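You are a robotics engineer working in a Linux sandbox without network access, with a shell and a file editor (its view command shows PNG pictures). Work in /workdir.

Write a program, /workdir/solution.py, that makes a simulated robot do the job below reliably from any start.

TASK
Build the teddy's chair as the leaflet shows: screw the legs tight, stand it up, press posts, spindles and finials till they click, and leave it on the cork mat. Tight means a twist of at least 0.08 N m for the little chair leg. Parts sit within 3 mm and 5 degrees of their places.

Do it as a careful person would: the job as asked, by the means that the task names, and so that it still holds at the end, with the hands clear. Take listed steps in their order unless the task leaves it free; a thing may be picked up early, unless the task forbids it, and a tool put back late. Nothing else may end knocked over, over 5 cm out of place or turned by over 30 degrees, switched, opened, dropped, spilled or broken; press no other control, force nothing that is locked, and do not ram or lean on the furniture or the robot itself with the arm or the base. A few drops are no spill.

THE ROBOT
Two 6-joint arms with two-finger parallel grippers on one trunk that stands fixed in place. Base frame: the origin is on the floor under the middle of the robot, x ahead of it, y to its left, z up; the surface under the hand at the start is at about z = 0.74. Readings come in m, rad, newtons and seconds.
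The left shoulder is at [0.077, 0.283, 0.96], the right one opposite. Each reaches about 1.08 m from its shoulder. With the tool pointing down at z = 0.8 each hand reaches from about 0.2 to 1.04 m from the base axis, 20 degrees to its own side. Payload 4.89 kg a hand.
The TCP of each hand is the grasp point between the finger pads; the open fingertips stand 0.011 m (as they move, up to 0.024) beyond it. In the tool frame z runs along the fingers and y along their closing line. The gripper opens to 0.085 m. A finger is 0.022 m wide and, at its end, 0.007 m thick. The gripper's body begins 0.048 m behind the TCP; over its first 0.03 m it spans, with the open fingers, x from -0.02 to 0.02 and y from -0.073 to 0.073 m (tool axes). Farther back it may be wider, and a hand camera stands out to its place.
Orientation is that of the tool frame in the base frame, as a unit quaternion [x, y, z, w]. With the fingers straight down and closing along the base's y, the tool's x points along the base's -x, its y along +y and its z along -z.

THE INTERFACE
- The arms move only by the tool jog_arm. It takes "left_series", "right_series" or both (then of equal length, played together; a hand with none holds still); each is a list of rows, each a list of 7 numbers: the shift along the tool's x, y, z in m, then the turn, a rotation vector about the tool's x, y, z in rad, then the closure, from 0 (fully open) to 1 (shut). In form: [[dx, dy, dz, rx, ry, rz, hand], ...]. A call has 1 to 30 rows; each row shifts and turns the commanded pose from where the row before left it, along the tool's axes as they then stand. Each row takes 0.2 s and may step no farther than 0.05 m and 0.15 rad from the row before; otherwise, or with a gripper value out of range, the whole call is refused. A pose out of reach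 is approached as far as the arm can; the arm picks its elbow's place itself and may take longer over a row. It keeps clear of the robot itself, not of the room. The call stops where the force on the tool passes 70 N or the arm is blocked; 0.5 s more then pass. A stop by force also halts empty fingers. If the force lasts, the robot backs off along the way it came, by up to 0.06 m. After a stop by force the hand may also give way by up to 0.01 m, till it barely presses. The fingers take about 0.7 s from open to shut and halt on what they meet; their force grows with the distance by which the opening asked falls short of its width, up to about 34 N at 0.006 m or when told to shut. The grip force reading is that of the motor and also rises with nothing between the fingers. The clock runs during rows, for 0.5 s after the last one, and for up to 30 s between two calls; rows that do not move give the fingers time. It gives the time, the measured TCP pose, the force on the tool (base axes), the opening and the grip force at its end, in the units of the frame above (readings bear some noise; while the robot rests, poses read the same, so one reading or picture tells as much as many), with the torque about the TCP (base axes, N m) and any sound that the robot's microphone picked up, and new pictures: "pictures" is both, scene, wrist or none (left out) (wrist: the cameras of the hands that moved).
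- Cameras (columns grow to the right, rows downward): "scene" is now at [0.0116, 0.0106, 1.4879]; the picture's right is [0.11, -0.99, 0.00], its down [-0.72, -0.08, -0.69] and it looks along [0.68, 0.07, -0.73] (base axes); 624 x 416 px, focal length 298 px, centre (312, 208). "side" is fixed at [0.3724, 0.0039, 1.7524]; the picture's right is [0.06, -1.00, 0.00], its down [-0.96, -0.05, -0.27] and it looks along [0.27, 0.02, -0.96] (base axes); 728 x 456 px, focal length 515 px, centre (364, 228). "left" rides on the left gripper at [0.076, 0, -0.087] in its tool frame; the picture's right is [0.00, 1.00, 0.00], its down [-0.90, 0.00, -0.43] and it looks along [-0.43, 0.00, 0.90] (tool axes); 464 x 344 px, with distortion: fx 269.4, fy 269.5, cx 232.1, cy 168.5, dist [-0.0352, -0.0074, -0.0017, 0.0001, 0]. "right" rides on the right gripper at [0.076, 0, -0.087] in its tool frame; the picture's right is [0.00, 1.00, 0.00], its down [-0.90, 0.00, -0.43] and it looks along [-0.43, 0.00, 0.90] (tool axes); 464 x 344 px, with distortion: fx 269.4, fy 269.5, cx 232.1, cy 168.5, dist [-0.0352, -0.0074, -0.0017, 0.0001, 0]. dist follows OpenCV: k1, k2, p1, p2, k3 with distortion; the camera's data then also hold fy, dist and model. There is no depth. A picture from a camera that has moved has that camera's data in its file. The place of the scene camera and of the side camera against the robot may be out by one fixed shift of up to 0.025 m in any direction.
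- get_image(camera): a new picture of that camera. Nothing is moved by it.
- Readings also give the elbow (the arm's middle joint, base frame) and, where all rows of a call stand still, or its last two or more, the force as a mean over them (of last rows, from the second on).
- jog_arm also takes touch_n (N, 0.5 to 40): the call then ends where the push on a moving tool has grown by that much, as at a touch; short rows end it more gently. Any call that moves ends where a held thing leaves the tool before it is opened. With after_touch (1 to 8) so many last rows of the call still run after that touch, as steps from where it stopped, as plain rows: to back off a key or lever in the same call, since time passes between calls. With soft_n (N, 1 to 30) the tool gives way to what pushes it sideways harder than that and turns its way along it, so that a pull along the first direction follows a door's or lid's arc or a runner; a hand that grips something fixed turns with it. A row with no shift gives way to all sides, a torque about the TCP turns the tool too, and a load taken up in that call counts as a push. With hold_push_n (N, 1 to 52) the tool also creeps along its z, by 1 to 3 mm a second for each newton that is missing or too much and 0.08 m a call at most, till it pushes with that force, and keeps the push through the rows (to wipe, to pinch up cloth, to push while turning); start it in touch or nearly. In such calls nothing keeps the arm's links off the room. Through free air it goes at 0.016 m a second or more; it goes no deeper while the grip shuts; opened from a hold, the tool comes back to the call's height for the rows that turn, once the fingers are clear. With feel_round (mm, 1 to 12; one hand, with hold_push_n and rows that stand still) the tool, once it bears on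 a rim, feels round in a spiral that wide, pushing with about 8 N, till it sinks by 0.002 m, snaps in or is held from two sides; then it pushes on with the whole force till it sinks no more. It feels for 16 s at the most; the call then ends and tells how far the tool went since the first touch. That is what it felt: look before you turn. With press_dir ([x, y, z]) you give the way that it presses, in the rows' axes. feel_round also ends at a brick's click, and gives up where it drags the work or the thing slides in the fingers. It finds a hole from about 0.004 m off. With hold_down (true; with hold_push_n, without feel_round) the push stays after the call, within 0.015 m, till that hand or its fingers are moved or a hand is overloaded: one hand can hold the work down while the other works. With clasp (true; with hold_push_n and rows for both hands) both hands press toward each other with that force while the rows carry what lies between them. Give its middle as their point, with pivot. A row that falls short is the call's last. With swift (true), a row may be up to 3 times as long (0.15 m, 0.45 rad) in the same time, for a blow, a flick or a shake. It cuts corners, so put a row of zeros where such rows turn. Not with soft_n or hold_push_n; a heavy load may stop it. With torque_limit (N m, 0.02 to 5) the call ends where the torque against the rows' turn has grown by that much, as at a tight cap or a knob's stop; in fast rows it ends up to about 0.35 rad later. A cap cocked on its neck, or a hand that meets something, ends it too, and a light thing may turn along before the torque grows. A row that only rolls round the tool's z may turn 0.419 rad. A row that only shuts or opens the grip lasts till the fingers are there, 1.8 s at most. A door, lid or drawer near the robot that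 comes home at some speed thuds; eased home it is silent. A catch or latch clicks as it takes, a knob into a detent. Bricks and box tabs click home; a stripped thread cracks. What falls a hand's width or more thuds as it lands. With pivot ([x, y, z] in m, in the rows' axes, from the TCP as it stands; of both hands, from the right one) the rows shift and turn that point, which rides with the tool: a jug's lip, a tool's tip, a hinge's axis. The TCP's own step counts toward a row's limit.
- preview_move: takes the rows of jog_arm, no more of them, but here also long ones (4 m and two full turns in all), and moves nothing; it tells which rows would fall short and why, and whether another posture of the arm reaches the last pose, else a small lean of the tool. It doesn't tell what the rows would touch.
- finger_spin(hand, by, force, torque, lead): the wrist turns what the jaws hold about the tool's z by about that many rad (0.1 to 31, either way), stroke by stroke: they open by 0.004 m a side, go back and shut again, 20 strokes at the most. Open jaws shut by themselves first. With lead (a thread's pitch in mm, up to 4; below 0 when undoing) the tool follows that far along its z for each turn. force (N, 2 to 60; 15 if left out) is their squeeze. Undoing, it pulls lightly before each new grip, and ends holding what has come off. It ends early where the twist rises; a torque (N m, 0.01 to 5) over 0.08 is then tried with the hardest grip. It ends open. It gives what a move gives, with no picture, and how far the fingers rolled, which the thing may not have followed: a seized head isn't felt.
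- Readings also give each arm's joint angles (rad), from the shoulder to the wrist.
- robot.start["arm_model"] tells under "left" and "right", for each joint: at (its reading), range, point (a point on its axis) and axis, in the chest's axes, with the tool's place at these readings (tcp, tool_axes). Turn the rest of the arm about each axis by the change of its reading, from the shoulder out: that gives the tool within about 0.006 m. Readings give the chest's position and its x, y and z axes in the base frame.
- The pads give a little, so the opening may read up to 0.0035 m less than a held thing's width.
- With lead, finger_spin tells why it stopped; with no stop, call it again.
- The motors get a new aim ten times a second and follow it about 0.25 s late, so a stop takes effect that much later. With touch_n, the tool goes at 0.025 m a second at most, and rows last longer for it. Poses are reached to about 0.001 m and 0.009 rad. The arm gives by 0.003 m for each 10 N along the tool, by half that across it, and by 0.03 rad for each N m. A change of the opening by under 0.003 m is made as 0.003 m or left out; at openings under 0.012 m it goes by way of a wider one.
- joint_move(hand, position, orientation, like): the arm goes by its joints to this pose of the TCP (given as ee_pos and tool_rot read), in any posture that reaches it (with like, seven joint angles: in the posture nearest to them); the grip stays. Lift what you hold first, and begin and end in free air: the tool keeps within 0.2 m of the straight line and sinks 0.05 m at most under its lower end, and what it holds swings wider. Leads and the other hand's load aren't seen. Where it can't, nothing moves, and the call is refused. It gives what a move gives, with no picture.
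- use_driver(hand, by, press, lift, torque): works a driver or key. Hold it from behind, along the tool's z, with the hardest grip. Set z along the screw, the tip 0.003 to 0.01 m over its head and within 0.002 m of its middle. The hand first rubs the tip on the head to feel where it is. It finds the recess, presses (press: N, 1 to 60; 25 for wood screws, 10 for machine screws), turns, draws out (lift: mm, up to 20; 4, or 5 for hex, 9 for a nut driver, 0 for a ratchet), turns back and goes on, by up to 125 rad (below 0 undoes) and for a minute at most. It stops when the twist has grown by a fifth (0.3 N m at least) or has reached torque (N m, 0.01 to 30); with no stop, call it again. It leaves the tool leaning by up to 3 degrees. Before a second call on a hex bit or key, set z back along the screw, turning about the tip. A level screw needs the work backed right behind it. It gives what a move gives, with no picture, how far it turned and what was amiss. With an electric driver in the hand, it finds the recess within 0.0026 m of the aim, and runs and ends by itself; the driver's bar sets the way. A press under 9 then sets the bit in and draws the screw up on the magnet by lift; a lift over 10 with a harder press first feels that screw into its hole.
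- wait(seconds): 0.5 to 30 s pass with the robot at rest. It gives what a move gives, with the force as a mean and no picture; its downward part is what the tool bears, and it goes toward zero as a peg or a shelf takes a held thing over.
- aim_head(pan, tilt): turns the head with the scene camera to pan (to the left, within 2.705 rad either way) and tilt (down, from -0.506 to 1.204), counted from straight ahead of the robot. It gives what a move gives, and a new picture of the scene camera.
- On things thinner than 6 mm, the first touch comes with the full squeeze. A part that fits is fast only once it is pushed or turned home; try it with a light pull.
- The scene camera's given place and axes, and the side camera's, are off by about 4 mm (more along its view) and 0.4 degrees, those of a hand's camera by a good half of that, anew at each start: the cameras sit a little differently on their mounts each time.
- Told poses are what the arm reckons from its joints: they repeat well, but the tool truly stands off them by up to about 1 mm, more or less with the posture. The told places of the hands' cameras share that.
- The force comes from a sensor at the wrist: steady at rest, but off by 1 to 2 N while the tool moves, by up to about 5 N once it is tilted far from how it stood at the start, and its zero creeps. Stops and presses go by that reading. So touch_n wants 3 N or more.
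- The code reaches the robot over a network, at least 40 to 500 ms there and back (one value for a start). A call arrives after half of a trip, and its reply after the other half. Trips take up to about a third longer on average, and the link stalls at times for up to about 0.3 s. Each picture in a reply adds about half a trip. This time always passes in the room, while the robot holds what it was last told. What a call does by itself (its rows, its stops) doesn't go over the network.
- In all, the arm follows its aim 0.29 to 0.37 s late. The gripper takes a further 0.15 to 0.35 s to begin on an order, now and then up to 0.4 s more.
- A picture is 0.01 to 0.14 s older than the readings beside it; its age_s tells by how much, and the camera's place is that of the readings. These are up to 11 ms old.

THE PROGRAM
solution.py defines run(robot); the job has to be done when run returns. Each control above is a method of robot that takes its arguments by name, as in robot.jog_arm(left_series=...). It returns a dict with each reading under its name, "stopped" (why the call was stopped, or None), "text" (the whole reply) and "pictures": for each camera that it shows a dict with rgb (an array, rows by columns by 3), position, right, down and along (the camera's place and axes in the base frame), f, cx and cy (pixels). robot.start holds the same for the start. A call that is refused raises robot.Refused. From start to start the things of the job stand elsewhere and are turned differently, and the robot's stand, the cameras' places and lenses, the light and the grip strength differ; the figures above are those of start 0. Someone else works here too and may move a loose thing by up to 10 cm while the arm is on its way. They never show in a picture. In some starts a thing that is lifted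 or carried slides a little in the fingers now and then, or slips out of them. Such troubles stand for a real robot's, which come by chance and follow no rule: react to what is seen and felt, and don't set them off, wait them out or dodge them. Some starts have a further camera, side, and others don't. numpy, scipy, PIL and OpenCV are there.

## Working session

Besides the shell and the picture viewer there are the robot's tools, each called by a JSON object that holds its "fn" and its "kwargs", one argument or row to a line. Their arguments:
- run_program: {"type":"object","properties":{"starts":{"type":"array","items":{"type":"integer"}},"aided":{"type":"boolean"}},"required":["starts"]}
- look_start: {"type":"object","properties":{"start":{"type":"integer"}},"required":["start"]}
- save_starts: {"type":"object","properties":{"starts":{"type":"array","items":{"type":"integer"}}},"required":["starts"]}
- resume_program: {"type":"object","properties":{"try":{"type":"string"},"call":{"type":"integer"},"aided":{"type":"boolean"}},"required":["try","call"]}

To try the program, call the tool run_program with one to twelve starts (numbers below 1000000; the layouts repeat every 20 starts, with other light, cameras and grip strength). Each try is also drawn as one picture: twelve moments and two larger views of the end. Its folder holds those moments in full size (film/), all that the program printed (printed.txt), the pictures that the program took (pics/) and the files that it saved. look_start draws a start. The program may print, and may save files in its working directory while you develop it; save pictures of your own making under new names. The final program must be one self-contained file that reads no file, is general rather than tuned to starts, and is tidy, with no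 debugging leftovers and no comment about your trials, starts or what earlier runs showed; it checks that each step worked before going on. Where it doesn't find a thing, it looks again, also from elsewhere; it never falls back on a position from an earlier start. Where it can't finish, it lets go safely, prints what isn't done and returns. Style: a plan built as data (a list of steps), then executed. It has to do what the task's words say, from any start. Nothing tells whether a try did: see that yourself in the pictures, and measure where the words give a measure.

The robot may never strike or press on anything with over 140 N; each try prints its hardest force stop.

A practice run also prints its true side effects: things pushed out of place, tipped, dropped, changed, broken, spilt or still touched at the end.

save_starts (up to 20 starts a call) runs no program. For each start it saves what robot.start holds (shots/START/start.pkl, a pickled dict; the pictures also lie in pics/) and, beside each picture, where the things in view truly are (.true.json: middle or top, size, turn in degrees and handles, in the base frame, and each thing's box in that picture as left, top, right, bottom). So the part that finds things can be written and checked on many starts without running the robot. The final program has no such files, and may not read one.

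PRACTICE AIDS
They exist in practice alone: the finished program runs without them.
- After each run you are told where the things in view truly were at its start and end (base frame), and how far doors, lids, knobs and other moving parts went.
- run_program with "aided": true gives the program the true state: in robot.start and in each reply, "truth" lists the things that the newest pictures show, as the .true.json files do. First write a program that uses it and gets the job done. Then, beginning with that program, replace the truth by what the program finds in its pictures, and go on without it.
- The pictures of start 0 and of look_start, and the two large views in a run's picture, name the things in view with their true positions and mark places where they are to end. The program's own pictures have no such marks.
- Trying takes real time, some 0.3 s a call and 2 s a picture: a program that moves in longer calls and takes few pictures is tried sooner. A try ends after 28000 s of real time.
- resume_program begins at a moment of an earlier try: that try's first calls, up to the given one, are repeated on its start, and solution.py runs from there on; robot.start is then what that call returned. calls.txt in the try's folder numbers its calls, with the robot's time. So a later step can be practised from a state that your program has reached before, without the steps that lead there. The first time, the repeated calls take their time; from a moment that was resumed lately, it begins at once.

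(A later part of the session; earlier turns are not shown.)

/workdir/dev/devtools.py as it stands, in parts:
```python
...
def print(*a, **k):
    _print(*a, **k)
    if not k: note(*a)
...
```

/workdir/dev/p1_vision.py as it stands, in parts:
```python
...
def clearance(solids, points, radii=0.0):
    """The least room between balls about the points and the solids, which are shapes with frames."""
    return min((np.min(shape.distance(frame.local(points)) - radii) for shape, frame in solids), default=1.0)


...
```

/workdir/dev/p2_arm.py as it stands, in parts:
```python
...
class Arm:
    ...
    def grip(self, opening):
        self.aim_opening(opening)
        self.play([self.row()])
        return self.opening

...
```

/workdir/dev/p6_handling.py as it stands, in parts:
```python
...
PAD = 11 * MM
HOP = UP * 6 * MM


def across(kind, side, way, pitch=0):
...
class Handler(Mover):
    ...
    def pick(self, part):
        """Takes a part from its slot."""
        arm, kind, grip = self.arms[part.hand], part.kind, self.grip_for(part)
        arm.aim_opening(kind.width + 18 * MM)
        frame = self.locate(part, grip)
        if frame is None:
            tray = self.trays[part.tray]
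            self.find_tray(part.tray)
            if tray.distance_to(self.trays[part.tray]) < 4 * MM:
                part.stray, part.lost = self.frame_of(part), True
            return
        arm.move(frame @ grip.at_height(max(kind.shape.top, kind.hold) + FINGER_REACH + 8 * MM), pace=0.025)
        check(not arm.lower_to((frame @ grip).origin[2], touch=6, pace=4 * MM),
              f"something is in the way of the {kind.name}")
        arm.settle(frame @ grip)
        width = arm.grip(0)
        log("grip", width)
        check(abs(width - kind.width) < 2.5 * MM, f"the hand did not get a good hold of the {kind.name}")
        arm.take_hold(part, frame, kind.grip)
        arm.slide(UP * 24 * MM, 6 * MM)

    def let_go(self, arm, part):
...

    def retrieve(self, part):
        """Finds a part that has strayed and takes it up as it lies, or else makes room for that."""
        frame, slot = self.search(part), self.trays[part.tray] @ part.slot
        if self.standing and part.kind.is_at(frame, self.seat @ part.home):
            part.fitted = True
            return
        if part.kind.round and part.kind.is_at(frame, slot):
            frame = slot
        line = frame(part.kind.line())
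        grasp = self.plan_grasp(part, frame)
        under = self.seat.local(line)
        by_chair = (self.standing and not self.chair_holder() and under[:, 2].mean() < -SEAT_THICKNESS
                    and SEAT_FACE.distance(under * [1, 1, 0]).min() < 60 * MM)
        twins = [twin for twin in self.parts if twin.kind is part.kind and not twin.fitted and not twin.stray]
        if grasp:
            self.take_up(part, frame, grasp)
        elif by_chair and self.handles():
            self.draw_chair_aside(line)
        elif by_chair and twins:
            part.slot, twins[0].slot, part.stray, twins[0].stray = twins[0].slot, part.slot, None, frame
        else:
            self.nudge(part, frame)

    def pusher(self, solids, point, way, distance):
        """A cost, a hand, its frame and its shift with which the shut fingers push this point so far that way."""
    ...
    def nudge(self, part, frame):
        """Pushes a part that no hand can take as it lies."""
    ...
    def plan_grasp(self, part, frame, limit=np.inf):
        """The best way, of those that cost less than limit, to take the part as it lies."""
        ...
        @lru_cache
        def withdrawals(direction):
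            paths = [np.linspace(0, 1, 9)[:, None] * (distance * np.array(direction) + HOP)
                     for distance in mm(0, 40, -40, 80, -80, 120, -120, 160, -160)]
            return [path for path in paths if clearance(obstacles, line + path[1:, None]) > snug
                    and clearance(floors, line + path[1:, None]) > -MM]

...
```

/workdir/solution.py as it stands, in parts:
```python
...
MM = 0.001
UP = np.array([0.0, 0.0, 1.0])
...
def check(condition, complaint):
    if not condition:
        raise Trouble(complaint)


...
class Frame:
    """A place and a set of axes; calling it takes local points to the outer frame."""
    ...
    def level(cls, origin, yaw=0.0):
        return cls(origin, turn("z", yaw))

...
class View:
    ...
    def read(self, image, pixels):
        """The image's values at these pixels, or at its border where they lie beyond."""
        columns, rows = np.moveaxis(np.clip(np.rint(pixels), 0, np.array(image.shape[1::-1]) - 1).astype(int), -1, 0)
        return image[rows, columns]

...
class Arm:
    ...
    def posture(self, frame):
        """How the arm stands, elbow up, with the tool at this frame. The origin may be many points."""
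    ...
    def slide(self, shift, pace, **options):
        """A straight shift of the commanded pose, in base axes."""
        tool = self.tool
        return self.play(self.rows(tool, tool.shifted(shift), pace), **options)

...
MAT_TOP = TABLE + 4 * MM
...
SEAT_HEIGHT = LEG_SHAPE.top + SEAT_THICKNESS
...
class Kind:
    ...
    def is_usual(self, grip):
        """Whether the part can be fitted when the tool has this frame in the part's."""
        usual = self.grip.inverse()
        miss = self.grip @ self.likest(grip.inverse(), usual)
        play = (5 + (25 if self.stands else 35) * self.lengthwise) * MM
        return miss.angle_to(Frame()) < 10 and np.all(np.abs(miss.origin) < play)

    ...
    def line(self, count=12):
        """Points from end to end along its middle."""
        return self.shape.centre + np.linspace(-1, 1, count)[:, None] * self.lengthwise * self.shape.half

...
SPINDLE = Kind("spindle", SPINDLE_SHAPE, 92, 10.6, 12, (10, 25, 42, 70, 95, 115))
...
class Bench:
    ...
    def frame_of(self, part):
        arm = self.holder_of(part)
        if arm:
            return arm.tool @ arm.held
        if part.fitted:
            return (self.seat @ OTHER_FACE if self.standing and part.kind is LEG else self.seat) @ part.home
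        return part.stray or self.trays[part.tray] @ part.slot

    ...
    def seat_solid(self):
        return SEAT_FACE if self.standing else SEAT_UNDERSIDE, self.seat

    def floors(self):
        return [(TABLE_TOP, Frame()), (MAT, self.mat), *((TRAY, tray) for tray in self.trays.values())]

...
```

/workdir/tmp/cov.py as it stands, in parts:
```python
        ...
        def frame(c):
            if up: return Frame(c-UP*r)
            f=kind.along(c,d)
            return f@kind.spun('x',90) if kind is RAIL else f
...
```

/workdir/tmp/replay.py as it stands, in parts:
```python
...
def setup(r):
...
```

```bash
cd /workdir && cat > tmp/tr89c.py <<'E'
import io,contextlib
exec(open('/workdir/tmp/replay.py').read())
r='058_start89'; j=setup(r)
j.standing=True; j.seat=Frame.level([0.703,-0.071,MAT_TOP+SEAT_HEIGHT],166)
for p in j.parts[:11]: p.fitted=True
part=j.parts[11]; slot=j.trays['right']@part.slot; part.stray=slot
g=j.plan_grasp(part,slot)
print('cost',g.cost,g.arm.side,'grip',g.grip,'\ntool',slot@g.grip,'opening',g.opening,'withdrawal',g.withdrawal*1000,'rise',g.rise*1000,'usual',SPINDLE.is_usual(g.grip))
print('usual tool',slot@SPINDLE.grip, j.right.posture(slot@SPINDLE.grip).spare)
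E
timeout 500 python3 tmp/tr89c.py; cat dev/off.py; cat dev/build.sh; cat dev/final.py; cat dev/rs.sh; grep -n "def locate" -A22 dev/p6_handling.py; sed -n 355,384p solution.py; sed -n 318,354p solution.py
```

```text
# offline helpers
import os,sys,glob,pickle,time
sys.path.insert(0,'/workdir/dev')
exec(''.join(open(f).read() for f in sorted(glob.glob('/workdir/dev/p[1-3]*.py'))))
from vis import sheet, load, load0
np.set_printoptions(precision=2, suppress=True, linewidth=220)
def log(*a): print(*a)
Frame.__repr__ = lambda self: f"{np.round(self.origin / MM, 1)} mm, yaw {self.yaw:.2f}, tilt {self.tilt:.2f}"
MOUNT0={'left':Frame(CAMERA_PLACE+mm(-0.08,-0.63,0.09),CAMERA_AXES@Rotation.from_rotvec(np.radians([.22,.11,.24])).as_matrix()),
        'right':Frame(CAMERA_PLACE+mm(.32,-.57,-1.5),CAMERA_AXES@Rotation.from_rotvec(np.radians([.14,.26,-.02])).as_matrix())}
def V(run,n,mount0=False):
    d=pickle.load(open(glob.glob(f'/workdir/runs/{run}/v{int(n):04d}.pkl')[0],'rb'))
    v=View(d['picture'],Frame(*d['tool']),MOUNT0[d['side']] if mount0 else Frame(*d['mount']),d['opening']); v.side=d['side']; v.n=n
    return v
def V0(f):
    p=load0('/workdir/runs/'+f); return View(p)
def draw(view,items,sc=3,box=None,flip=None):
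    im=cv2.resize(np.clip(view.rgb[...,::-1],0,255).astype(np.uint8),None,fx=sc,fy=sc,interpolation=cv2.INTER_CUBIC)
    allp=[]
    for model,frame,*col in items:
        for e in model.outline(frame,view.camera.origin):
            P=frame(e.points); px=(view.project(P)+0.5)*sc-0.5; allp.append(px)
            for q,s in zip(px,view.shows(P)):
                cv2.circle(im,(int(q[0]*16),int(q[1]*16)),14,(col[0] if col else (0,255,0)) if s else (0,0,255),-1,cv2.LINE_AA,4)
    if box=='auto':
        a=np.concatenate(allp); lo=np.maximum(a.min(0)-40,0).astype(int); hi=(a.max(0)+40).astype(int); im=im[lo[1]:hi[1],lo[0]:hi[0]]
    if flip or (flip is None and view.tool is not None): im=im[::-1,::-1]
    return np.ascontiguousarray(im)

def ortho(v,f,xr,yr,res=0.3,z=0):
    x,y=np.meshgrid(np.arange(*xr,res),np.arange(yr[1],yr[0],-res)); P=f(np.stack([x,y,0*x+z],-1)*MM)
    im=np.clip(v.colours(P)[...,::-1],0,255).astype(np.uint8).copy(); ov=im.copy()
    for g in range(int(np.ceil(xr[0]/10))*10,xr[1],10): u=int((g-xr[0])/res); cv2.line(ov,(u,0),(u,im.shape[0]),(255,255,0)); cv2.putText(im,str(g),(u-8,10),0,.3,(255,255,255))
    for g in range(int(np.ceil(yr[0]/10))*10,yr[1],10): u=int((yr[1]-g)/res); cv2.line(ov,(0,u),(im.shape[1],u),(255,255,0)); cv2.putText(im,str(g),(0,u+3),0,.3,(255,255,255))
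    return cv2.addWeighted(im,.85,ov,.15,0)

def M(shape,*blinds): return Model([(shape,Frame())],blinds)
def at(h): return Frame([h[0],h[1],0])
def D(run,n): return pickle.load(open(glob.glob(f'/workdir/runs/{run}/v{int(n):04d}.pkl')[0],'rb'))
def F(x): return Frame(x[1],x[2])
def printed(run): return open((glob.glob(f'/workdir/runs/{run}/log.txt')+glob.glob(f'/workdir/runs/{run}/printed.txt'))[0]).read().split('\n')
def J(run,n):
    """a Job with the state saved in a view, for offline planning"""
    g=globals(); exec(''.join(open(f).read() for f in sorted(glob.glob('/workdir/dev/p[4-9]*.py'))),g)
    d=D(run,n)
    class R: pass
    r=R(); r.start={'time_s':0}
    for s,sg in (('left',1),('right',-1)):
        r.start.update({s+'_gripper_width':0.085,s+'_ee_pos':[0.5,0.5*sg,1.08],s+'_tool_rot':[0,1,0,0]})
    j=Job(r)
    def back(x):
        if isinstance(x,tuple) and x and x[0]=='F': return Frame(x[1],x[2])
        if isinstance(x,tuple) and x and x[0]=='A': return np.array(x[1])
        if isinstance(x,tuple) and x and x[0]=='P': return j.parts[x[1]]
        if isinstance(x,dict): return {k:back(v) for k,v in x.items()}
        if isinstance(x,list): return [back(v) for v in x]
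        return x
    st=d['state']
    for o,dd in [(j,st['job']),(j.left,st['left']),(j.right,st['right']),*zip(j.parts,st['parts'])]:
        for k,v in dd.items(): setattr(o,k,back(v))
    if j.leaflet is None and os.path.exists('/workdir/tmp/leaflets.pkl'):
        x=pickle.load(open('/workdir/tmp/leaflets.pkl','rb')).get(run)
        if x: j.leaflet=Frame(*x)
    return j
def true_part(*a): pass
def trace(*a): pass
#!/bin/bash
# build.sh [statefile] [tail.py]
cd /workdir
{ cat dev/p[0-9]*.py dev/devtools.py; if [ -n "$1" ]; then echo "STATE = $(cat $1)"; else echo "STATE = None"; fi; [ -n "$2" ] && cat $2; } > solution.py
python3 -m py_compile solution.py && echo built
"""final.py [out]: the sources without their development lines, with a few checks"""
import ast, glob, re, sys
out = sys.argv[1] if sys.argv[1:] else '/workdir/solution.py'
src = ''.join(open(f).read() for f in sorted(glob.glob('/workdir/dev/p[0-9]*.py')))
src = ''.join(l for l in src.splitlines(True) if not re.match(r'\s*(log|trace|truth|true_part)\(', l))
src = src.rstrip() + '\n'
tree = ast.parse(src)
for w in ('DEV', 'truth', 'trace', 'pickle', 'true_part', 'open\\(', '[^.]log\\(', '; [a-z_.]+\\('):
    for m in re.finditer(w, src): print('leftover', src.count('\n', 0, m.start()) + 1, m.group())
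for n, l in enumerate(src.split('\n'), 1):
    if len(l) > 120 or l != l.rstrip(): print('line', n, len(l), l.strip()[:150])
for f in ast.walk(tree):
    if isinstance(f, ast.FunctionDef):
        names = [n for n in ast.walk(f) if isinstance(n, ast.Name)]
        unused = ({n.id for n in names if isinstance(n.ctx, ast.Store)} | {a.arg for a in f.args.args}) - {n.id for n in names if isinstance(n.ctx, ast.Load)} - {'_', 'self', 'cls'}
        if unused: print('unused in', f.name, unused)
stored = {n.attr for n in ast.walk(tree) if isinstance(n, ast.Attribute) and isinstance(n.ctx, ast.Store)}
print('attributes never read', stored - {n.attr for n in ast.walk(tree) if isinstance(n, ast.Attribute) and isinstance(n.ctx, ast.Load)})
open(out, 'w').write(src)
print(out, src.count('\n'), 'lines')
#!/bin/bash
# rs.sh run view index last : builds a resume from the state saved with a view
cd /workdir
python3 - "$@" <<'P'
import sys,pickle
r,n,i,last=sys.argv[1],*map(int,sys.argv[2:5])
d=pickle.load(open(f'runs/{r}/v{n:04d}.pkl','rb'))
open('tmp/state.txt','w').write(repr((n,i,d['state'])))
open('tmp/t.py','w').write(f'DEV["last"]={last}\n')
P
bash dev/build.sh tmp/state.txt tmp/t.py
144:    def locate(self, part, grip):
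145-        """Looks at the part from above this grip and gives its frame, or None if it is not there."""
146-        arm, kind = self.arms[part.hand], part.kind
147-        above = self.frame_of(part) @ grip.at_height(max(kind.shape.top + 45 * MM, 110 * MM))
148-        view = self.look_from(arm, arm.within_reach(above))
149-        tray = self.trays[part.tray]
150-        fit = fit_outline([view], Model.of(TRAY, self.solids()), tray)
151-        log("tray", round(fit.share, 2), (fit.frame(part.slot.origin) - tray(part.slot.origin)) / MM)
152-        if fit.share > 0.6:
153-            self.trays[part.tray] = fit.frame
154-        guess = self.frame_of(part)
155-        blinds = self.obstacles(guess.origin, [part]) + self.floors()[2:]
156-        fit = find_level([view], Model.of(kind.shape, blinds), guess, 6 * MM, 0 if kind.round else 6)
157-        log("part", kind.name, round(fit.share, 2), guess.local(fit.frame.origin) / MM, round(wrap(fit.frame.yaw - guess.yaw), 2))
158-        if fit.share < 0.45:
159-            return None
160-        return guess if kind.round and guess.distance_to(fit.frame) < 1.5 * MM else fit.frame
161-
162-    def pick(self, part):
163-        """Takes a part from its slot."""
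164-        arm, kind, grip = self.arms[part.hand], part.kind, self.grip_for(part)
165-        arm.aim_opening(kind.width + 18 * MM)
166-        frame = self.locate(part, grip)
class Model:
    """Shapes at their frames, and blinds: solids in the base frame that hide what lies behind them."""

    SIGHT = np.r_[mm(*np.arange(-14, 14, 0.7)), mm(*np.arange(14, 240, 3))]

    def __init__(self, members, blinds=(), groups=slice(None)):
        self.members, self.blinds, self.groups = list(members), list(blinds), groups

    @classmethod
    def of(cls, shape, blinds=(), groups=slice(None)):
        return cls([(shape, Frame())], blinds, groups)

    def outline(self, frame, eye):
        """The Edges, in the model's frame, that are seen from eye when it stands at this frame."""
        eye, solids = frame.local(eye), self.members + [(shape, frame.inverse() @ at) for shape, at in self.blinds]
        return [only(edges, ~self.hidden(edges, eye, solids, own)) for own, member in enumerate(self.members)
                for edges in placed_edges(*member, eye)[self.groups]]

    def hidden(self, edges, eye, solids, own):
        starts, rays = edges.points + 0.4 * MM * edges.outward, unit(eye - edges.points)
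        hidden = np.zeros(len(starts), bool)
        for k, (shape, frame) in enumerate(solids):
            behind = k == own and isinstance(shape, Lathe)
            sight = self.SIGHT if behind else self.SIGHT[self.SIGHT > 0]
            near = meets(shape, frame.local(starts), rays @ frame.axes, 2 * MM)
            lines = frame.local(starts[near])[:, None] + sight[:, None] * (rays[near] @ frame.axes)[:, None]
            hidden[near] |= shape.holds(lines, 0.0 if k == own else 0.6 * MM).any(axis=1)
        return hidden


class Lathe:
    """A turned piece. The profile lists height and radius from the bottom up."""

    def __init__(self, profile, spacing=2.5 * MM):
        self.heights, self.radii = np.transpose(profile)
        self.bottom, self.top, self.spacing = self.heights[0], self.heights[-1], spacing
        self.centre = UP * (self.bottom + self.top) / 2
        self.half = np.array([self.radii.max(), self.radii.max(), (self.top - self.bottom) / 2])
        path = np.array([[self.bottom, 0], *profile, [self.top, 0]])
        along = np.r_[0, np.cumsum(np.linalg.norm(np.diff(path, axis=0), axis=1))]
        fine = np.arange(0, along[-1], 0.02 * MM)
        z, r = (gaussian_filter1d(np.interp(fine, along, column), 20) for column in path.T)
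        lean = np.arctan2(-np.gradient(r), np.gradient(z))
        effort = (0.7 * fine + 30 * MM * np.r_[0, np.cumsum(np.abs(np.diff(lean)))]) / spacing
        picks = np.searchsorted(effort, np.arange(1, effort[-1] - 1))
        self.path = z[picks], r[picks], lean[picks]

    def edges(self, eye):
        z, r, lean = self.path
        cosine = (r + np.tan(lean) * (z - eye[2])) / np.hypot(*eye[:2])
        k = np.tile(np.flatnonzero(np.abs(cosine) < 1), 2)
        angle = np.arctan2(eye[1], eye[0]) + np.arccos(cosine[k]) * np.repeat([1, -1], len(k) // 2)
        radial = np.c_[np.cos(angle), np.sin(angle), np.zeros(len(k))]
        points = r[k, None] * radial + z[k, None] * UP
        outward = np.cos(lean[k, None]) * radial + np.sin(lean[k, None]) * UP
        spread = np.unique(np.round(points / self.spacing), axis=0, return_index=True)[1]
        return [only(Edges(points, np.cross(outward, unit(points - eye)), outward, None), spread)]

    def distance(self, points):
        return box_distance(np.hypot(points[..., 0], points[..., 1]) - self.half[0],
                            np.abs(points[..., 2] - self.centre[2]) - self.half[2])

    def holds(self, points, margin):
        radius = np.interp(points[..., 2], self.heights, self.radii + margin, 0, 0)
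        return np.hypot(points[..., 0], points[..., 1]) < radius

Traceback (most recent call last):
  File "/workdir/tmp/tr89c.py", line 8, in <module>
    print('cost',g.cost,g.arm.side,'grip',g.grip,'\ntool',slot@g.grip,'opening',g.opening,'withdrawal',g.withdrawal*1000,'rise',g.rise*1000,'usual',SPINDLE.is_usual(g.grip))
                 ^^^^^^
AttributeError: 'NoneType' object has no attribute 'cost'
```

```bash
cd /workdir && cat dev/devtools.py | head -120; sed -n 2012,2112p solution.py; sed -n 1023,1077p solution.py
```

```text
import pickle, time
np.set_printoptions(precision=2, suppress=True, linewidth=250, legacy="1.25")
DEV = {"job": None, "calls": 0, "truth": [], "t0": time.time()}
_print = print
def note(*a): _print(*a, file=open("log.txt", "a"))
def print(*a, **k):
    _print(*a, **k)
    if not k: note(*a)
def log(*a):
    j = DEV["job"]
    note(f"#{DEV['calls']} t={j.body.readings['time_s']}", *a)
def trace(*a):
    print(f"#{DEV['calls']}", *a, file=open("trace.txt", "a"))
def _c(t): return np.array(t.get("centre", t.get("top")))
def truth(arm=None, wide=False):
    j = DEV["job"]
    if "truth" not in j.body.robot.start: return
    if arm is not None:
        f = arm.tool @ arm.held; sh = arm.load.kind.shape
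        c = f([0, 0, (sh.top + sh.bottom + (8 * MM if arm.load.kind is RAIL else 0)) / 2])
        near = [t for t in DEV["truth"] if np.linalg.norm(_c(t) - c) < 0.04 and t["name"].split()[-1] == arm.load.kind.name.split()[-1]]
        seat = [t for t in DEV["truth"] if "seat" in t["name"]]
        note("    TRUEHELD", [((_c(t) - c) @ arm.tool.axes / MM, t.get("tilt")) for t in near], "seat", [((_c(t) - j.seat.origin) / MM, round(wrap(t["yaw"] + 90 - j.seat.yaw, 180), 1), t.get("tilt")) for t in seat])
        return
    r = j.body.do("get_image", camera="scene")
    c = j.seat.origin
    note("    TRUE", [(t["name"].split()[-1], [int(round(v*1000)) for v in _c(t)], t["yaw"], t.get("tilt")) for t in r["truth"] if wide or (np.hypot(*(_c(t)-c)[:2]) < 0.15 and (j.parts[-1].fitted or t["name"].split()[-1] in ("seat", "mat")))])
_do = Body.do
def _counted(self, control, **kw):
    DEV["calls"] += 1
    r = _do(self, control, **kw)
    if r.get("truth"): DEV["truth"] = r["truth"]
    for l in r["text"].split("\n"):
        if any(w in l.lower() for w in ("sound", "click", "thud", "crack", "heard", "slid", "left the")): log("TEXT", l[:200])
    return r
Body.do = _counted
_look = Arm.look
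def _saved(self, *a, **k):
    v = _look(self, *a, **k)
    pickle.dump({"side": self.side, "picture": self.body.readings["pictures"][self.side], "tool": (self.tool.origin, self.tool.axes), "mount": (self.mount.origin, self.mount.axes), "opening": self.opening, "truth": DEV["truth"], "tag": DEV.get("tag"), "state": _state()}, open(f"v{DEV['calls']:04d}.pkl", "wb"))
    return v
Arm.look = _saved
def _plain(x):
    if isinstance(x, Frame): return ("F", x.origin.tolist(), x.axes.tolist())
    if isinstance(x, np.ndarray): return ("A", x.tolist())
    if isinstance(x, Part): return ("P", DEV["job"].parts.index(x))
    if isinstance(x, dict): return {k: _plain(v) for k, v in x.items()}
    if isinstance(x, list): return [_plain(v) for v in x]
    if isinstance(x, (np.floating, np.integer, np.bool_)): return x.item()
    return x
def _back(x):
    if isinstance(x, tuple) and x and x[0] == "F": return Frame(x[1], x[2])
    if isinstance(x, tuple) and x and x[0] == "A": return np.array(x[1])
    if isinstance(x, tuple) and x and x[0] == "P": return DEV["job"].parts[x[1]]
    if isinstance(x, dict): return {k: _back(v) for k, v in x.items()}
    if isinstance(x, list): return [_back(v) for v in x]
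    return x
def _true_of(part, near=None):
    j = DEV["job"]
    word = {"short post": "arm post"}.get(part.kind.name, part.kind.name)
    T = [t for t in DEV["truth"] if word in t["name"]]
    others = [j.frame_of(p)(p.kind.shape.centre) for p in j.parts if p.kind is part.kind and p is not part]
    return [t for t in T if all(np.linalg.norm(_c(t) - o) > 0.012 for o in others)]
def true_part(part, frame):
    if "truth" not in DEV["job"].body.robot.start: return
    if frame is None:
        DEV["job"].body.do("get_image", camera="scene")
        T = _true_of(part) or DEV.get("seen", {}).get(part.kind.name, [])
        if T: note("    TRUELOST", DEV["job"].parts.index(part), T[0])
        return
    c = frame(part.kind.shape.centre + UP * 4 * MM * (part.kind is RAIL))
    note("    TRUEPART", [((_c(t) - c) / MM, t["yaw"], t.get("tilt")) for t in _true_of(part) if np.linalg.norm(_c(t) - c) < 0.05], "mine", c / MM, frame.axes @ part.kind.lengthwise, round(frame.tilt))
_suspects, _about = Finder.suspects, Finder.look_about
def _tagged_suspects(self, part):
    DEV["hunting"], DEV["seen"] = part, {}
    try: return _suspects(self, part)
    finally: DEV["hunting"] = None
def _tagged_about(self, arm, place):
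    part = DEV.get("hunting")
    DEV["tag"] = ("wide", self.parts.index(part)) if part else None
    try:
        v = _about(self, arm, place)
        if part and _true_of(part): DEV["seen"][part.kind.name] = _true_of(part)
        return v
    finally: DEV["tag"] = None
Finder.suspects, Finder.look_about = _tagged_suspects, _tagged_about
_carry, _move = Bench.carry, Arm.move
def _carrying(self, arm, target):
    DEV["carrying"] = arm
    try: _carry(self, arm, target)
    finally: DEV["carrying"] = None
def _dropping(self, *stops, **kw):
    """DEV["drops"]: part index -> share of the way to the chair at which the hand lets go"""
    j = DEV["job"]; k = j.parts.index(self.load) if self.load else None
    if DEV.get("carrying") is not self or k not in DEV.get("drops", {}): return _move(self, *stops, **kw)
    share = DEV["drops"].pop(k)
    stops = [self.tool, *stops]
    rows = sum((self.rows(a, b) for a, b in zip(stops, stops[1:])), [])
    n = min(len(rows), int(share * (len(rows) + 1)))
    opened = 1 - (self.opening + 0.012) / 0.085
    rows = (rows + [self.row()] * 4)[:n + 4]
    rows = rows[:max(n - 1, 0)] + [r[:6] + [opened] for r in rows[max(n - 1, 0):]]
    log("INJECT", k, share, n)
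    if len(rows) > 30: self.body.do("jog_arm", **{self.side + "_series": rows[:-20]}); rows = rows[-20:]
    self.body.do("jog_arm", **{self.side + "_series": rows})
    self.body.do("jog_arm", **{self.side + "_series": [self.row()[:6] + [opened]] * 4})
    self.body.do("jog_arm", **{self.side + "_series": [self.row()]})
    raise Trouble("DEV drop")
Bench.carry, Arm.move = _carrying, _dropping
_pick, _grip, _hold = Handler.pick, Arm.grip, Arm.take_hold
def _sliding_pick(self, part):
    """DEV["slides"]: part index -> mm by which the hand takes the rod too high"""
    DEV["slide"] = DEV.get("slides", {}).pop(self.parts.index(part), 0) * MM
    try: _pick(self, part)
    finally: DEV["slide"] = 0
def _sliding_grip(self, opening):
    if DEV.get("slide") and opening == 0:
        self.slide(UP * DEV["slide"], 0.01); log("INJECT slide", DEV["slide"])
    def lay_aside(self, arm):
        """Puts what the hand holds down beside its tray, or an upright rod back into its slot."""
        part, kind = arm.load, arm.load.kind
        up = kind.nearest_side(arm.held.local(arm.held.origin - UP))
        ahead = kind.lengthwise if abs(up @ kind.lengthwise) < 0.5 else np.eye(3)[0]
        resting = Frame(axes=[ahead, np.cross(up, ahead), up])
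        resting = resting.shifted(-resting(kind.shape.centre) * [1, 1, 0] - UP * kind.extent(resting)[0])
        spot = self.spare_spot(arm)
        solids, options = self.obstacles(spot.origin, [part]), []
        frames = [spot.turned("z", yaw) @ resting for yaw in (0, 180, 25, -25, 155, -155, 50, -50, 130, -130)]
        if not kind.stands and kind.is_usual(arm.held.inverse()) and arm.side == part.tray:
            frames.insert(0, self.trays[part.tray] @ part.slot)
        for frame in frames:
            tool = frame @ arm.held.inverse()
            if (arm.reaches(tool) and (kind.round or frame.tilt > 45 or arm.reaches(frame @ kind.grip))
                    and arm.room(solids, tool, arm.opening, self.descent(arm, tool)) > 3 * MM):
                options.append(tool)
        upright = Frame(spot.origin + UP * (FINGER_REACH + 10 * MM), pointing_down(arm.bearing(spot.origin)))
        tool = options[0] if options else arm.within_reach(upright, 60 * MM)
        above = arm.within_reach(tool.raised(kind.length if arm.misses else 55 * MM))
        self.go(arm, above)
        if not arm.creep_to(tool.raised(25 * MM), touch=4):
            arm.settle(tool.raised(25 * MM), tolerance=MM)
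            arm.lower_to(tool.origin[2] - 8 * MM, pace=2.5 * MM)
        part.stray = self.frame_of(part)
        self.let_go(arm, part)

    def meeting_place(self, giver, given, taking):
        """The part's frame in free air at which both hands, leaning toward each other, reach it."""
        taker, kind = self.other(giver), giver.load.kind
        down, leftward = (unit(given.axes[:, 2] + sign * taking.axes[:, 2]) for sign in (1, -1))
        leftward *= -giver.sign
        upright = Frame(axes=[np.cross(down, leftward), leftward, -down])
        upright = upright.shifted(-upright((given.origin + taking.origin) / 2))
        first, last = self.trays["left"].origin, self.mat.origin * [1, 0, 0] - mm(60, 0, 0)
        for share, yaw in itertools.product(np.linspace(0, 1, 9), (0, 20, -20, 40, -40)):
            frame = Frame.level(first + share * (last - first), yaw).at_height(self.skyline() + 0.11) @ upright
            if (giver.reaches(frame @ given) and taker.reaches(frame @ taking, ROLL_RANGE - 35)
                    and taker.reaches((frame @ taking).backed(0.12))):
                return frame
        raise Trouble(f"the hands cannot meet to pass the {kind.name}")

    def hand_over(self, giver):
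        """The other hand looks at the part in this one and takes it over, unless it sits quite otherwise."""
        part, kind, taker = giver.load, giver.load.kind, self.other(giver)
        given = giver.held.inverse()
        grip = taking_grip(kind, given, giver.opening)
        frame = self.meeting_place(giver, given, grip)
        self.go(giver, frame @ given)
        away = max(-grip.local(kind.line())[:, 2].min(), 0) + FINGER_REACH + 45 * MM
        views = []
        taker.aim_opening(FULL_OPENING)
        for yaw in (-35, 35):
            taker.travel((frame @ grip).backed(away).turned("z", yaw), 0.0)
            views.append(taker.look())
        self.examine(giver, views)
        planned, frame = frame @ grip, giver.tool @ giver.held
        grip = taking_grip(kind, giver.held.inverse(), giver.opening)
        if not grip or planned.angle_to(frame @ grip) > 15:
            return taker.back_off(70 * MM)
        taker.aim_opening(max(kind.width, 15 * MM) + 18 * MM)
        taker.travel((frame @ grip).backed(away), 0.0)
        taker.move((frame @ grip).backed(away - 25 * MM), pace=0.015)
        taker.settle((frame @ grip).backed(away - 25 * MM))
        check(not taker.creep_to(frame @ grip), f"something is in the way of the {kind.name}")
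        taker.settle(frame @ grip)
        width = taker.grip(0)
        check(4 * MM < width and (abs(width - kind.width) < 3 * MM or not kind.is_usual(grip)),
              f"the hand did not get a good hold of the {kind.name}")
        giver.load = None
        taker.take_hold(part, frame, grip)
        giver.grip(giver.opening + 14 * MM)
        giver.back_off(max(-given.local(kind.line())[:, 2].min(), 0) + 60 * MM)

    def examine(self, arm, views):
        """Finds how the part sits in this hand, from the other hand's views."""
        kind, tool = arm.load.kind, arm.tool
        fingers = [(FINGER, tool @ Frame([0, side * (arm.opening / 2 + 4 * MM), 0])) for side in (1, -1)]
        model = Model.of(kind.shape, fingers)
        pad = tool @ Frame(UP * 16 * MM)
        shifts, fits = grid(*(3 * MM + 0.35 * kind.length * kind.lengthwise), step=1.5 * MM), []
        for swing in (12, 90):
            frames = [pad.turned("y", pitch) @ pad.inverse() @ tool @ arm.held for pitch in range(-swing, swing + 1, 3)]
            found = [search_outline(views, model, [frame], shifts @ frame.axes.T) for frame in frames]
            frame, _ = max(found, key=lambda pair: pair[1])
            fits.append(fit_outline(views, model, frame, range(5 if kind.round else 6), (2.5, 1.5, 1, 1)))
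            if fits[-1].share > 0.6:
                break
        fit = max(fits, key=lambda found: found.share)
        check(fit.share > 0.4, f"the {kind.name} is not seen well in the hand")
        arm.held = tool.inverse() @ fit.frame


# ---------------------------------------------------------------- fitting a part

STROKE, SLOW_STROKE = 2.8, 1.3
THREAD_TURN, FREE_TURN, THREAD_DEPTH = 25.1, 24.3, 4 * MM
TIGHT_TWIST = 0.13
SNAP_DEPTH = 2 * MM


class Bench:
    """What is known of the things on the table, and how the hands get about among them."""

    def __init__(self, robot):
        self.body = Body(robot)
        self.left, self.right = Arm(self.body, "left"), Arm(self.body, "right")
        self.arms = {"left": self.left, "right": self.right}
        self.parts = kit()
        self.trays, self.mat, self.seat, self.leaflet = {}, None, None, None
        self.standing, self.place = False, None

    def other(self, arm):
        return self.right if arm is self.left else self.left

    def holder_of(self, part):
        return next((arm for arm in self.arms.values() if arm.load is part), None)

    def frame_of(self, part):
        arm = self.holder_of(part)
        if arm:
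            return arm.tool @ arm.held
        if part.fitted:
            return (self.seat @ OTHER_FACE if self.standing and part.kind is LEG else self.seat) @ part.home
        return part.stray or self.trays[part.tray] @ part.slot

    def parts_on_seat(self):
        return [part for part in self.parts if part.fitted and (part.kind is not LEG or not self.standing)]

    def solids(self, but=()):
        """The parts whose places are known, as shapes with frames."""
        return [(part.kind.shape, self.frame_of(part)) for part in self.parts if not part.lost and part not in but]

    def seat_solid(self):
        return SEAT_FACE if self.standing else SEAT_UNDERSIDE, self.seat

    def floors(self):
        return [(TABLE_TOP, Frame()), (MAT, self.mat), *((TRAY, tray) for tray in self.trays.values())]

    def backdrop(self):
        return [(LEAFLET_STAND, self.leaflet @ LEAFLET_SLANT)]

    def front(self):
        """The x of the trays' near ends, a little behind the table's edge."""
        return min(tray.origin[0] for tray in self.trays.values()) - TRAY_SIZE[0] / 2

    def chair_model(self):
        members = self.parts_on_seat()
        return Model([(self.seat_solid()[0], Frame())] + [(part.kind.shape, part.home) for part in members],
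                     self.solids([part for part in self.parts if part.fitted]))

    def skyline(self):
        """The height of the highest thing that stands on the table."""
        return max(self.seat.origin[2], *(part.kind.extent(self.frame_of(part))[1] for part in self.parts
                                          if not part.lost and not self.holder_of(part)))
```

```bash
cd /workdir && cat > tmp/tr89d.py <<'E'
import io,contextlib,sys
exec(open('/workdir/tmp/replay.py').read())
r=sys.argv[1]
for k in (0,1,2,3,4,5,6,7,8,9,10,11,12,13,14,15):
    j=setup(r)
    if k>=4: j.standing=True; j.seat=Frame.level([*j.mat.origin[:2],MAT_TOP+SEAT_HEIGHT],j.mat.yaw+152)
    for p in j.parts[:k]: p.fitted=True
    part=j.parts[k]; slot=j.trays[part.tray]@part.slot; part.stray=slot
    t=time.time(); g=j.plan_grasp(part,slot)
    print(k,part.kind.name,None if not g else (round(g.cost,1),g.arm.side,'usual',bool(part.kind.is_usual(g.grip)),(g.grip.origin*1000).round(1),round(g.grip.tilt),'out',g.withdrawal*1000,'rise',g.rise*1000),round(time.time()-t,1),flush=True)
E
timeout 560 python3 tmp/tr89d.py 058_start89; grep -c "clearance(floors, line" tmp/clean_0*.py
```

```text
0 leg None 4.4
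1 leg None 4.8
2 leg None 4.9
3 leg None 5.4
4 back post None 6.3
5 back post None 5.9
6 short post None 3.1
7 short post None 2.6
8 armrest (np.float64(1.2), 'left', 'usual', True, array([ 0.,  0., 19.]), 180, 'out', array([0., 0., 6.]), 'rise', array([  0.,   0., 278.])) 0.0
9 armrest (np.float64(1.2), 'left', 'usual', True, array([ 0.,  0., 19.]), 180, 'out', array([0., 0., 6.]), 'rise', array([  0.,   0., 278.])) 0.0
10 spindle None 7.2
11 spindle None 5.6
12 spindle None 7.9
13 top rail (np.float64(1.2), 'right', 'usual', True, array([ 0.,  0., 27.]), 180, 'out', array([0., 0., 6.]), 'rise', array([  0.,   0., 281.])) 0.0
14 finial (np.float64(1.8), 'left', 'usual', True, array([ 0.,  0., 26.]), 180, 'out', array([0., 0., 6.]), 'rise', array([  0.,   0., 292.])) 2.2
15 finial (np.float64(1.8), 'left', 'usual', True, array([ 0.,  0., 26.]), 180, 'out', array([0., 0., 6.]), 'rise', array([  0. ,   0. , 316.5])) 0.7
tmp/clean_028.py:0
tmp/clean_044.py:0
tmp/clean_048.py:0
tmp/clean_053.py:1
tmp/clean_056.py:1
tmp/clean_058.py:1
```

```bash
cd /workdir && sed -n 120,200p dev/devtools.py; ls runs/057_start69; tail -25 runs/057_start69/solution.py | cut -c1-400; sed -n 1892,1940p solution.py; sed -n 2187,2202p solution.py; cat runs/*/log.txt | grep -o " part [a-z ]* [01]\.[0-9]*" | python3 -c "
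import sys,collections,numpy as np
d=collections.defaultdict(list)
for l in sys.stdin:
    w=l.split(); d[' '.join(w[1:-1])].append(float(w[-1]))
for k,v in d.items(): print(k,len(v),np.sort(v)[:14],np.median(v))"
```

```text
        self.slide(UP * DEV["slide"], 0.01); log("INJECT slide", DEV["slide"])
        _grip(self, 0); return next(p for p in DEV["job"].parts if not p.fitted).kind.width
    return _grip(self, opening)
def _sliding_hold(self, part, frame, grip):
    _hold(self, part, frame.raised(DEV.get("slide", 0)), grip)
Handler.pick, Arm.grip, Arm.take_hold = _sliding_pick, _sliding_grip, _sliding_hold
def _fields(o, skip): return {k: _plain(v) for k, v in vars(o).items() if k not in skip}
def _state():
    j = DEV["job"]
    return {"job": _fields(j, ("body", "left", "right", "arms", "parts")), "left": _fields(j.left, ("body",)), "right": _fields(j.right, ("body",)),
            "parts": [_fields(p, ("kind", "slot", "home", "tray")) for p in j.parts]}
def _load(job, state):
    DEV["job"] = job
    for o, d in [(job, state["job"]), (job.left, state["left"]), (job.right, state["right"]), *zip(job.parts, state["parts"])]:
        for k, v in d.items(): setattr(o, k, _back(v))
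def checkpoint(index):
    open(f"state_{DEV['calls']:04d}.txt", "w").write(repr((DEV["calls"], index, _state())))
def restore(job):
    DEV["job"] = job
    if "setup" in DEV: DEV["setup"](job)
    if STATE is None: return 0
    DEV["calls"], index, state = STATE
    _load(job, state)
    if job.standing and job.place is None: job.place = job.seat
    return index
Frame.__repr__ = lambda self: f"{np.round(self.origin / MM, 1)} mm, yaw {self.yaw:.2f}, tilt {self.tilt:.2f}"
def run(robot):
    job = Job(robot)
    plan = make_plan(job)
    start = restore(job)
    for index, step in enumerate(plan):
        if index < start: continue
        DEV["index"] = index
        log("STEP", index, step.name)
        if not carry_out(job, step):
            carry_out(job, Step("let go", job.stand_down, ()), troubled=True)
            print("Not done:", "; ".join(step.name for step in plan[index:]))
            return
        checkpoint(index + 1)
        if index >= DEV.get("last", 99): return
    print("The chair is built and stands on the mat.")
calls.txt
film
film.png
log.txt
pics
printed.txt
solution.py
state_0453.txt
trace.txt
v0308.pkl
v0311.pkl
v0313.pkl
v0315.pkl
v0317.pkl
v0319.pkl
v0321.pkl
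v0324.pkl
v0326.pkl
v0328.pkl
v0330.pkl
v0332.pkl
v0334.pkl
v0336.pkl
v0338.pkl
v0352.pkl
v0355.pkl
v0357.pkl
v0359.pkl
v0361.pkl
v0363.pkl
v0365.pkl
v0368.pkl
v0370.pkl
v0372.pkl
v0374.pkl
v0376.pkl
v0378.pkl
v0380.pkl
v0385.pkl
v0390.pkl
v0393.pkl
v0416.pkl
v0418.pkl
v0432.pkl
v0434.pkl
v0443.pkl
    DEV["calls"], index, state = STATE
    _load(job, state)
    if job.standing and job.place is None: job.place = job.seat
    return index
Frame.__repr__ = lambda self: f"{np.round(self.origin / MM, 1)} mm, yaw {self.yaw:.2f}, tilt {self.tilt:.2f}"
def run(robot):
    job = Job(robot)
    plan = make_plan(job)
    start = restore(job)
    for index, step in enumerate(plan):
        if index < start: continue
        DEV["index"] = index
        log("STEP", index, step.name)
        if not carry_out(job, step):
            carry_out(job, Step("let go", job.stand_down, ()), troubled=True)
            print("Not done:", "; ".join(step.name for step in plan[index:]))
            return
        checkpoint(index + 1)
        if index >= DEV.get("last", 99): return
    print("The chair is built and stands on the mat.")
STATE = (302, 13, {'job': {'trays': {'left': ('F', [0.7433817059992501, 0.23657500127086062, 0.76], [[0.9777205398469192, -0.20991080477538188, 0.0], [0.20991080477538188, 0.9777205398469193, 0.0], [0.0, 0.0, 0.9999999999999998]]), 'right': ('F', [0.7208407355019338, -0.404651263205287, 0.76], [[0.9999692609443973, -0.00784073761299077, 0.0], [0.00784073761299077, 0.9999692609443972, 0.0], [0.0, 0
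DEV["last"]=13
_restore=restore
def restore(job):
    index=_restore(job); log("tool",job.right.tool,job.right.opening); job.recover(); return index
    def pusher(self, solids, point, way, distance):
        """A cost, a hand, its frame and its shift with which the shut fingers push this point so far that way."""
        heading = np.degrees(np.arctan2(way[1], way[0]))
        leans = sorted(itertools.product((0, 20, -20, 40, -40, 60, 75), (0, 15, -15, 30, -30)), key=np.linalg.norm)
        for (pitch, roll), run_up, yaw in itertools.product(leans, mm(17, 50, 90), range(0, 360, 30)):
            axes = pointing_down(heading + yaw, pitch) @ turn("x", roll)
            rise = np.abs(axes[2]) @ [PAD, 7 * MM, 0] - 2.5 * MM
            tool = Frame(point - run_up * way + UP * rise, axes).backed(FINGER_REACH)
            push = (run_up + distance - 9 * MM) * way
            if all(hand_fits(solids, tool.shifted(shift), 0.0) for shift in np.linspace(push, 0 * push, 6)):
                for arm in sorted(self.free_arms(), key=lambda arm: arm.crossing(tool.origin)):
                    if (arm.reaches(tool) and arm.reaches(tool.shifted(push))
                            and arm.room(solids, tool, 0.0, np.r_[[push], self.descent(arm, tool)]) >= 0):
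                        return np.hypot(pitch, roll) / 15 + run_up / 0.03, arm, tool, push
        return None

    def plan_nudge(self, part, frame):
        """The push after which the part can best be taken, or at least lies more in the open."""
        kind, line = part.kind, frame(part.kind.line())
        solids = self.obstacles(line[0], [part]) + self.floors() + self.backdrop()
        walls = [solid for solid in solids if box_corners(*solid)[:, 2].max() > kind.extent(frame)[0] + 3 * MM]
        options = []
        for point, way, distance, after in shoves(kind, frame):
            pusher = self.pusher(solids, point, way, distance)
            if pusher:
                ending = after(kind.line())
                grasp = self.plan_grasp(part, after, 14)
                jams = clearance(walls, np.linspace(line, ending, 4)) < min(clearance(walls, line), kind.girth) - 2 * MM
                falls = clearance(solids, ending.mean(axis=0) - UP * (kind.girth + 15 * MM)) > 12 * MM
                room = np.mean([min(clearance(walls, point), 40 * MM) for point in ending])
                cost = (grasp.cost if grasp else 30) + 20 * jams + 12 * falls - room / (5 * MM)
                options.append((cost + pusher[0] + max(self.front() - ending[:, 0].min(), 0) / (3 * MM), *pusher[1:]))
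        check(options, f"the {kind.name} lies where no hand gets at it")
        return min(options, key=lambda option: option[0])[1:]

    def nudge(self, part, frame):
        """Pushes a part that no hand can take as it lies."""
        arm, tool, push = self.plan_nudge(part, frame)
        arm.aim_opening(0.0)
        self.go(arm, tool.raised(45 * MM))
        arm.settle(tool.raised(45 * MM), tolerance=MM)
        for each in self.arms.values():
            each.dead_ends.append(tool)
        part.lost = True
        if arm.creep_to(tool, touch=3.5, pace=2.5 * MM):
            arm.slide(UP * 2 * MM, 2 * MM)
        arm.slide(push, 2.5 * MM, touch_n=8)
        arm.move(tool.raised(3 * MM), tool.raised(45 * MM), pace=8 * MM)

    def gauge(self, part):
        """Touches down beside the part's place, to feel how far it sticks out of the fingers."""
        arm, kind = self.arms[part.hand], part.kind
        home = self.tool_at_home(part)
        if kind.round:
            aside = self.seat.axes @ unit(part.home.origin * ([0, -1, 0] if kind is FINIAL else [-1, -1, 0]))
            contact = home.origin[2] - kind.shape.bottom
        else:
            aside, contact = (self.seat @ part.home).axes[:, 0], home.origin[2] + kind.lead
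        arm.slide(UP * (max(contact - arm.tool.origin[2], 0) + 20 * MM), 4 * MM)
        arm.slide(aside * (30 if kind is FINIAL else 14) * MM, 6 * MM)
        if arm.lower_to(home.origin[2] - 12 * MM):
            slide = arm.tool.origin[2] - contact
            if abs(slide) > 1.5 * MM:
                arm.held = arm.held.raised(slide)

leg 222 [0.16 0.23 0.24 0.32 0.33 0.59 0.74 0.74 0.74 0.75 0.76 0.76 0.77 0.78] 0.91
back post 98 [0.66 0.67 0.68 0.69 0.69 0.7  0.71 0.72 0.73 0.74 0.74 0.74 0.75 0.75] 0.81
arm post 23 [0.1  0.12 0.19 0.2  0.21 0.53 0.57 0.62 0.63 0.66 0.73 0.74 0.75 0.84] 0.74
armrest 82 [0.08 0.22 0.38 0.81 0.82 0.83 0.83 0.83 0.84 0.84 0.84 0.84 0.84 0.84] 0.86
spindle 112 [0.08 0.08 0.08 0.11 0.54 0.56 0.57 0.57 0.58 0.58 0.58 0.59 0.59 0.6 ] 0.815
top rail 30 [0.34 0.87 0.87 0.88 0.88 0.88 0.88 0.89 0.89 0.89 0.89 0.9  0.9  0.9 ] 0.91
finial 62 [0.72 0.78 0.79 0.79 0.81 0.81 0.81 0.82 0.82 0.83 0.83 0.83 0.83 0.84] 0.89
short post 71 [0.62 0.64 0.66 0.67 0.68 0.7  0.7  0.7  0.71 0.72 0.73 0.73 0.75 0.75] 0.86
```

```bash
cd /workdir && cp -r dev tmp/dev_058 && python3 - <<'E'
f='dev/p6_handling.py'; s=open(f).read()
def rep(a,b):
    global s
    assert s.count(a)==1,(a,s.count(a)); s=s.replace(a,b)
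rep('''HOP = UP * 6 * MM
''','''HOP = UP * 6 * MM
DRAW = UP * 24 * MM
''')
rep('''        arm.slide(UP * 24 * MM, 6 * MM)
''','''        arm.slide(DRAW, 6 * MM)
''')
rep('''                part.stray, part.lost = self.frame_of(part), True
            return
''','''                part.stray = self.frame_of(part)
            return
''')
rep('''    def retrieve(self, part):
''','''    def is_socketed(self, part, frame):
        """Whether the part, at this frame, stands with its end in a hole of a tray or of the seat."""
        boards = [self.seat_solid(), *self.floors()[2:]]
        return (not part.kind.stands and abs(frame.axes[2, 2]) > 0.97
                and clearance(boards, frame(part.kind.line(48))) < -2 * MM)

    def retrieve(self, part):
''')
rep('''        def withdrawals(direction):
''','''        def withdrawals(direction):
            if self.is_socketed(part, frame):
                return [np.linspace(0, 1, 9)[:, None] * DRAW]
''')
rep('''        else:
            self.nudge(part, frame)
''','''        else:
            check(not self.is_socketed(part, frame), f"the {part.kind.name} stands where no hand gets at it")
            self.nudge(part, frame)
''')
open(f,'w').write(s)
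E
diff -r tmp/dev_058 dev | grep -v Binary; timeout 500 python3 tmp/tr89d.py 058_start89; wc -l runs/058_start89/calls.txt; sed -n '1,14p' runs/058_start89/calls.txt; tail -3 runs/058_start89/calls.txt; sed -n 554,572p solution.py; sed -n 2140,2142p solution.py; cat dev/slides.py | head -30
```

```text
diff -r tmp/dev_058/p6_handling.py dev/p6_handling.py
8a9
> DRAW = UP * 24 * MM
171c172
<                 part.stray, part.lost = self.frame_of(part), True
---
>                 part.stray = self.frame_of(part)
181c182
<         arm.slide(UP * 24 * MM, 6 * MM)
---
>         arm.slide(DRAW, 6 * MM)
188a190,195
>     def is_socketed(self, part, frame):
>         """Whether the part, at this frame, stands with its end in a hole of a tray or of the seat."""
>         boards = [self.seat_solid(), *self.floors()[2:]]
>         return (not part.kind.stands and abs(frame.axes[2, 2]) > 0.97
>                 and clearance(boards, frame(part.kind.line(48))) < -2 * MM)
> 
209a217
>             check(not self.is_socketed(part, frame), f"the {part.kind.name} stands where no hand gets at it")
274a283,284
>             if self.is_socketed(part, frame):
>                 return [np.linspace(0, 1, 9)[:, None] * DRAW]
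0 leg (np.float64(1.8), 'left', 'usual', True, array([ 0.,  0., 85.]), 180, 'out', array([ 0.,  0., 24.]), 'rise', array([  0.,   0., 145.])) 0.6
1 leg (np.float64(1.8), 'left', 'usual', True, array([ 0.,  0., 85.]), 180, 'out', array([ 0.,  0., 24.]), 'rise', array([  0.,   0., 145.])) 0.6
2 leg (np.float64(1.8), 'left', 'usual', True, array([ 0.,  0., 85.]), 180, 'out', array([ 0.,  0., 24.]), 'rise', array([  0.,   0., 145.])) 0.7
3 leg (np.float64(1.8), 'left', 'usual', True, array([ 0.,  0., 85.]), 180, 'out', array([ 0.,  0., 24.]), 'rise', array([  0.,   0., 145.])) 0.6
4 back post (np.float64(1.7), 'right', 'usual', True, array([ 0.,  0., 97.]), 180, 'out', array([ 0.,  0., 24.]), 'rise', array([  0.,   0., 148.])) 0.8
5 back post (np.float64(1.7), 'right', 'usual', True, array([-0.,  0., 97.]), 180, 'out', array([ 0.,  0., 24.]), 'rise', array([  0.,   0., 275.])) 0.8
6 short post (np.float64(1.8), 'right', 'usual', True, array([ 0.,  0., 42.]), 180, 'out', array([ 0.,  0., 24.]), 'rise', array([  0.,   0., 275.])) 0.6
7 short post (np.float64(1.8), 'right', 'usual', True, array([ 0., -0., 42.]), 180, 'out', array([ 0.,  0., 24.]), 'rise', array([  0.,   0., 275.])) 0.5
8 armrest (np.float64(1.2), 'left', 'usual', True, array([ 0.,  0., 19.]), 180, 'out', array([0., 0., 6.]), 'rise', array([  0.,   0., 278.])) 0.0
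9 armrest (np.float64(1.2), 'left', 'usual', True, array([ 0.,  0., 19.]), 180, 'out', array([0., 0., 6.]), 'rise', array([  0.,   0., 278.])) 0.0
10 spindle (np.float64(1.7), 'right', 'usual', True, array([ 0.,  0., 92.]), 180, 'out', array([ 0.,  0., 24.]), 'rise', array([  0.,   0., 275.])) 1.0
11 spindle (np.float64(1.7), 'right', 'usual', True, array([ 0.,  0., 92.]), 180, 'out', array([ 0.,  0., 24.]), 'rise', array([  0.,   0., 275.])) 0.8
12 spindle (np.float64(1.7), 'right', 'usual', True, array([ 0.,  0., 92.]), 180, 'out', array([ 0.,  0., 24.]), 'rise', array([  0.,   0., 275.])) 0.8
13 top rail (np.float64(1.2), 'right', 'usual', True, array([ 0.,  0., 27.]), 180, 'out', array([0., 0., 6.]), 'rise', array([  0.,   0., 281.])) 0.0
14 finial (np.float64(1.8), 'left', 'usual', True, array([ 0.,  0., 26.]), 180, 'out', array([0., 0., 6.]), 'rise', array([  0.,   0., 292.])) 2.1
15 finial (np.float64(1.8), 'left', 'usual', True, array([ 0.,  0., 26.]), 180, 'out', array([0., 0., 6.]), 'rise', array([  0. ,   0. , 316.5])) 0.7
866 runs/058_start89/calls.txt
1 2.7 s jog_arm
2 4.9 s jog_arm
3 6.2 s aim_head
4 12.7 s jog_arm
5 14.5 s jog_arm
6 25.1 s jog_arm
7 26.0 s jog_arm
8 28.4 s jog_arm
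9 29.3 s jog_arm
10 33.3 s jog_arm
11 34.3 s jog_arm
12 38.3 s jog_arm
13 39.3 s jog_arm
14 41.6 s jog_arm
864 2346.2 s jog_arm
865 2347.1 s jog_arm
866 2352.2 s jog_arm
class Body:
    """The robot, with the newest readings and the clicks heard so far."""

    def __init__(self, robot):
        self.robot = robot
        self.readings = robot.start
        self.clicks = 0

    def do(self, control, **arguments):
        try:
            reply = getattr(self.robot, control)(**arguments)
        except self.robot.Refused as refusal:
            raise Trouble(f"{control} was refused: {refusal}") from refusal
        if "time_s" in reply:
            self.readings = reply
        self.clicks += len(re.findall(r"heard:.*(?:snap|click)", reply["text"]))
        return reply


    def tool_at_home(self, part):
        return self.seat @ part.home @ self.arms[part.hand].held.inverse()

import sys,re,glob,numpy as np
for d in sys.argv[1:]:
    L=open(d+'/log.txt').read().split('\n'); step=''
    for i,l in enumerate(L):
        if ' STEP ' in l: step=' '.join(l.split()[3:])
        if 'TRUEHELD [(' in l:
            m=re.search(r'TRUEHELD \[\(array\(\[(.*?)\]\), (\w+)',l); v=np.array([float(x) for x in m.group(1).split(',')]); t=int(m.group(2)); t=min(t,180-t)
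            if np.abs(v).max()>1.9 or t>1: print(d[5:],step,'true',v,t,'|',re.sub(r'\s+',' ',L[i-1])[:130])
```

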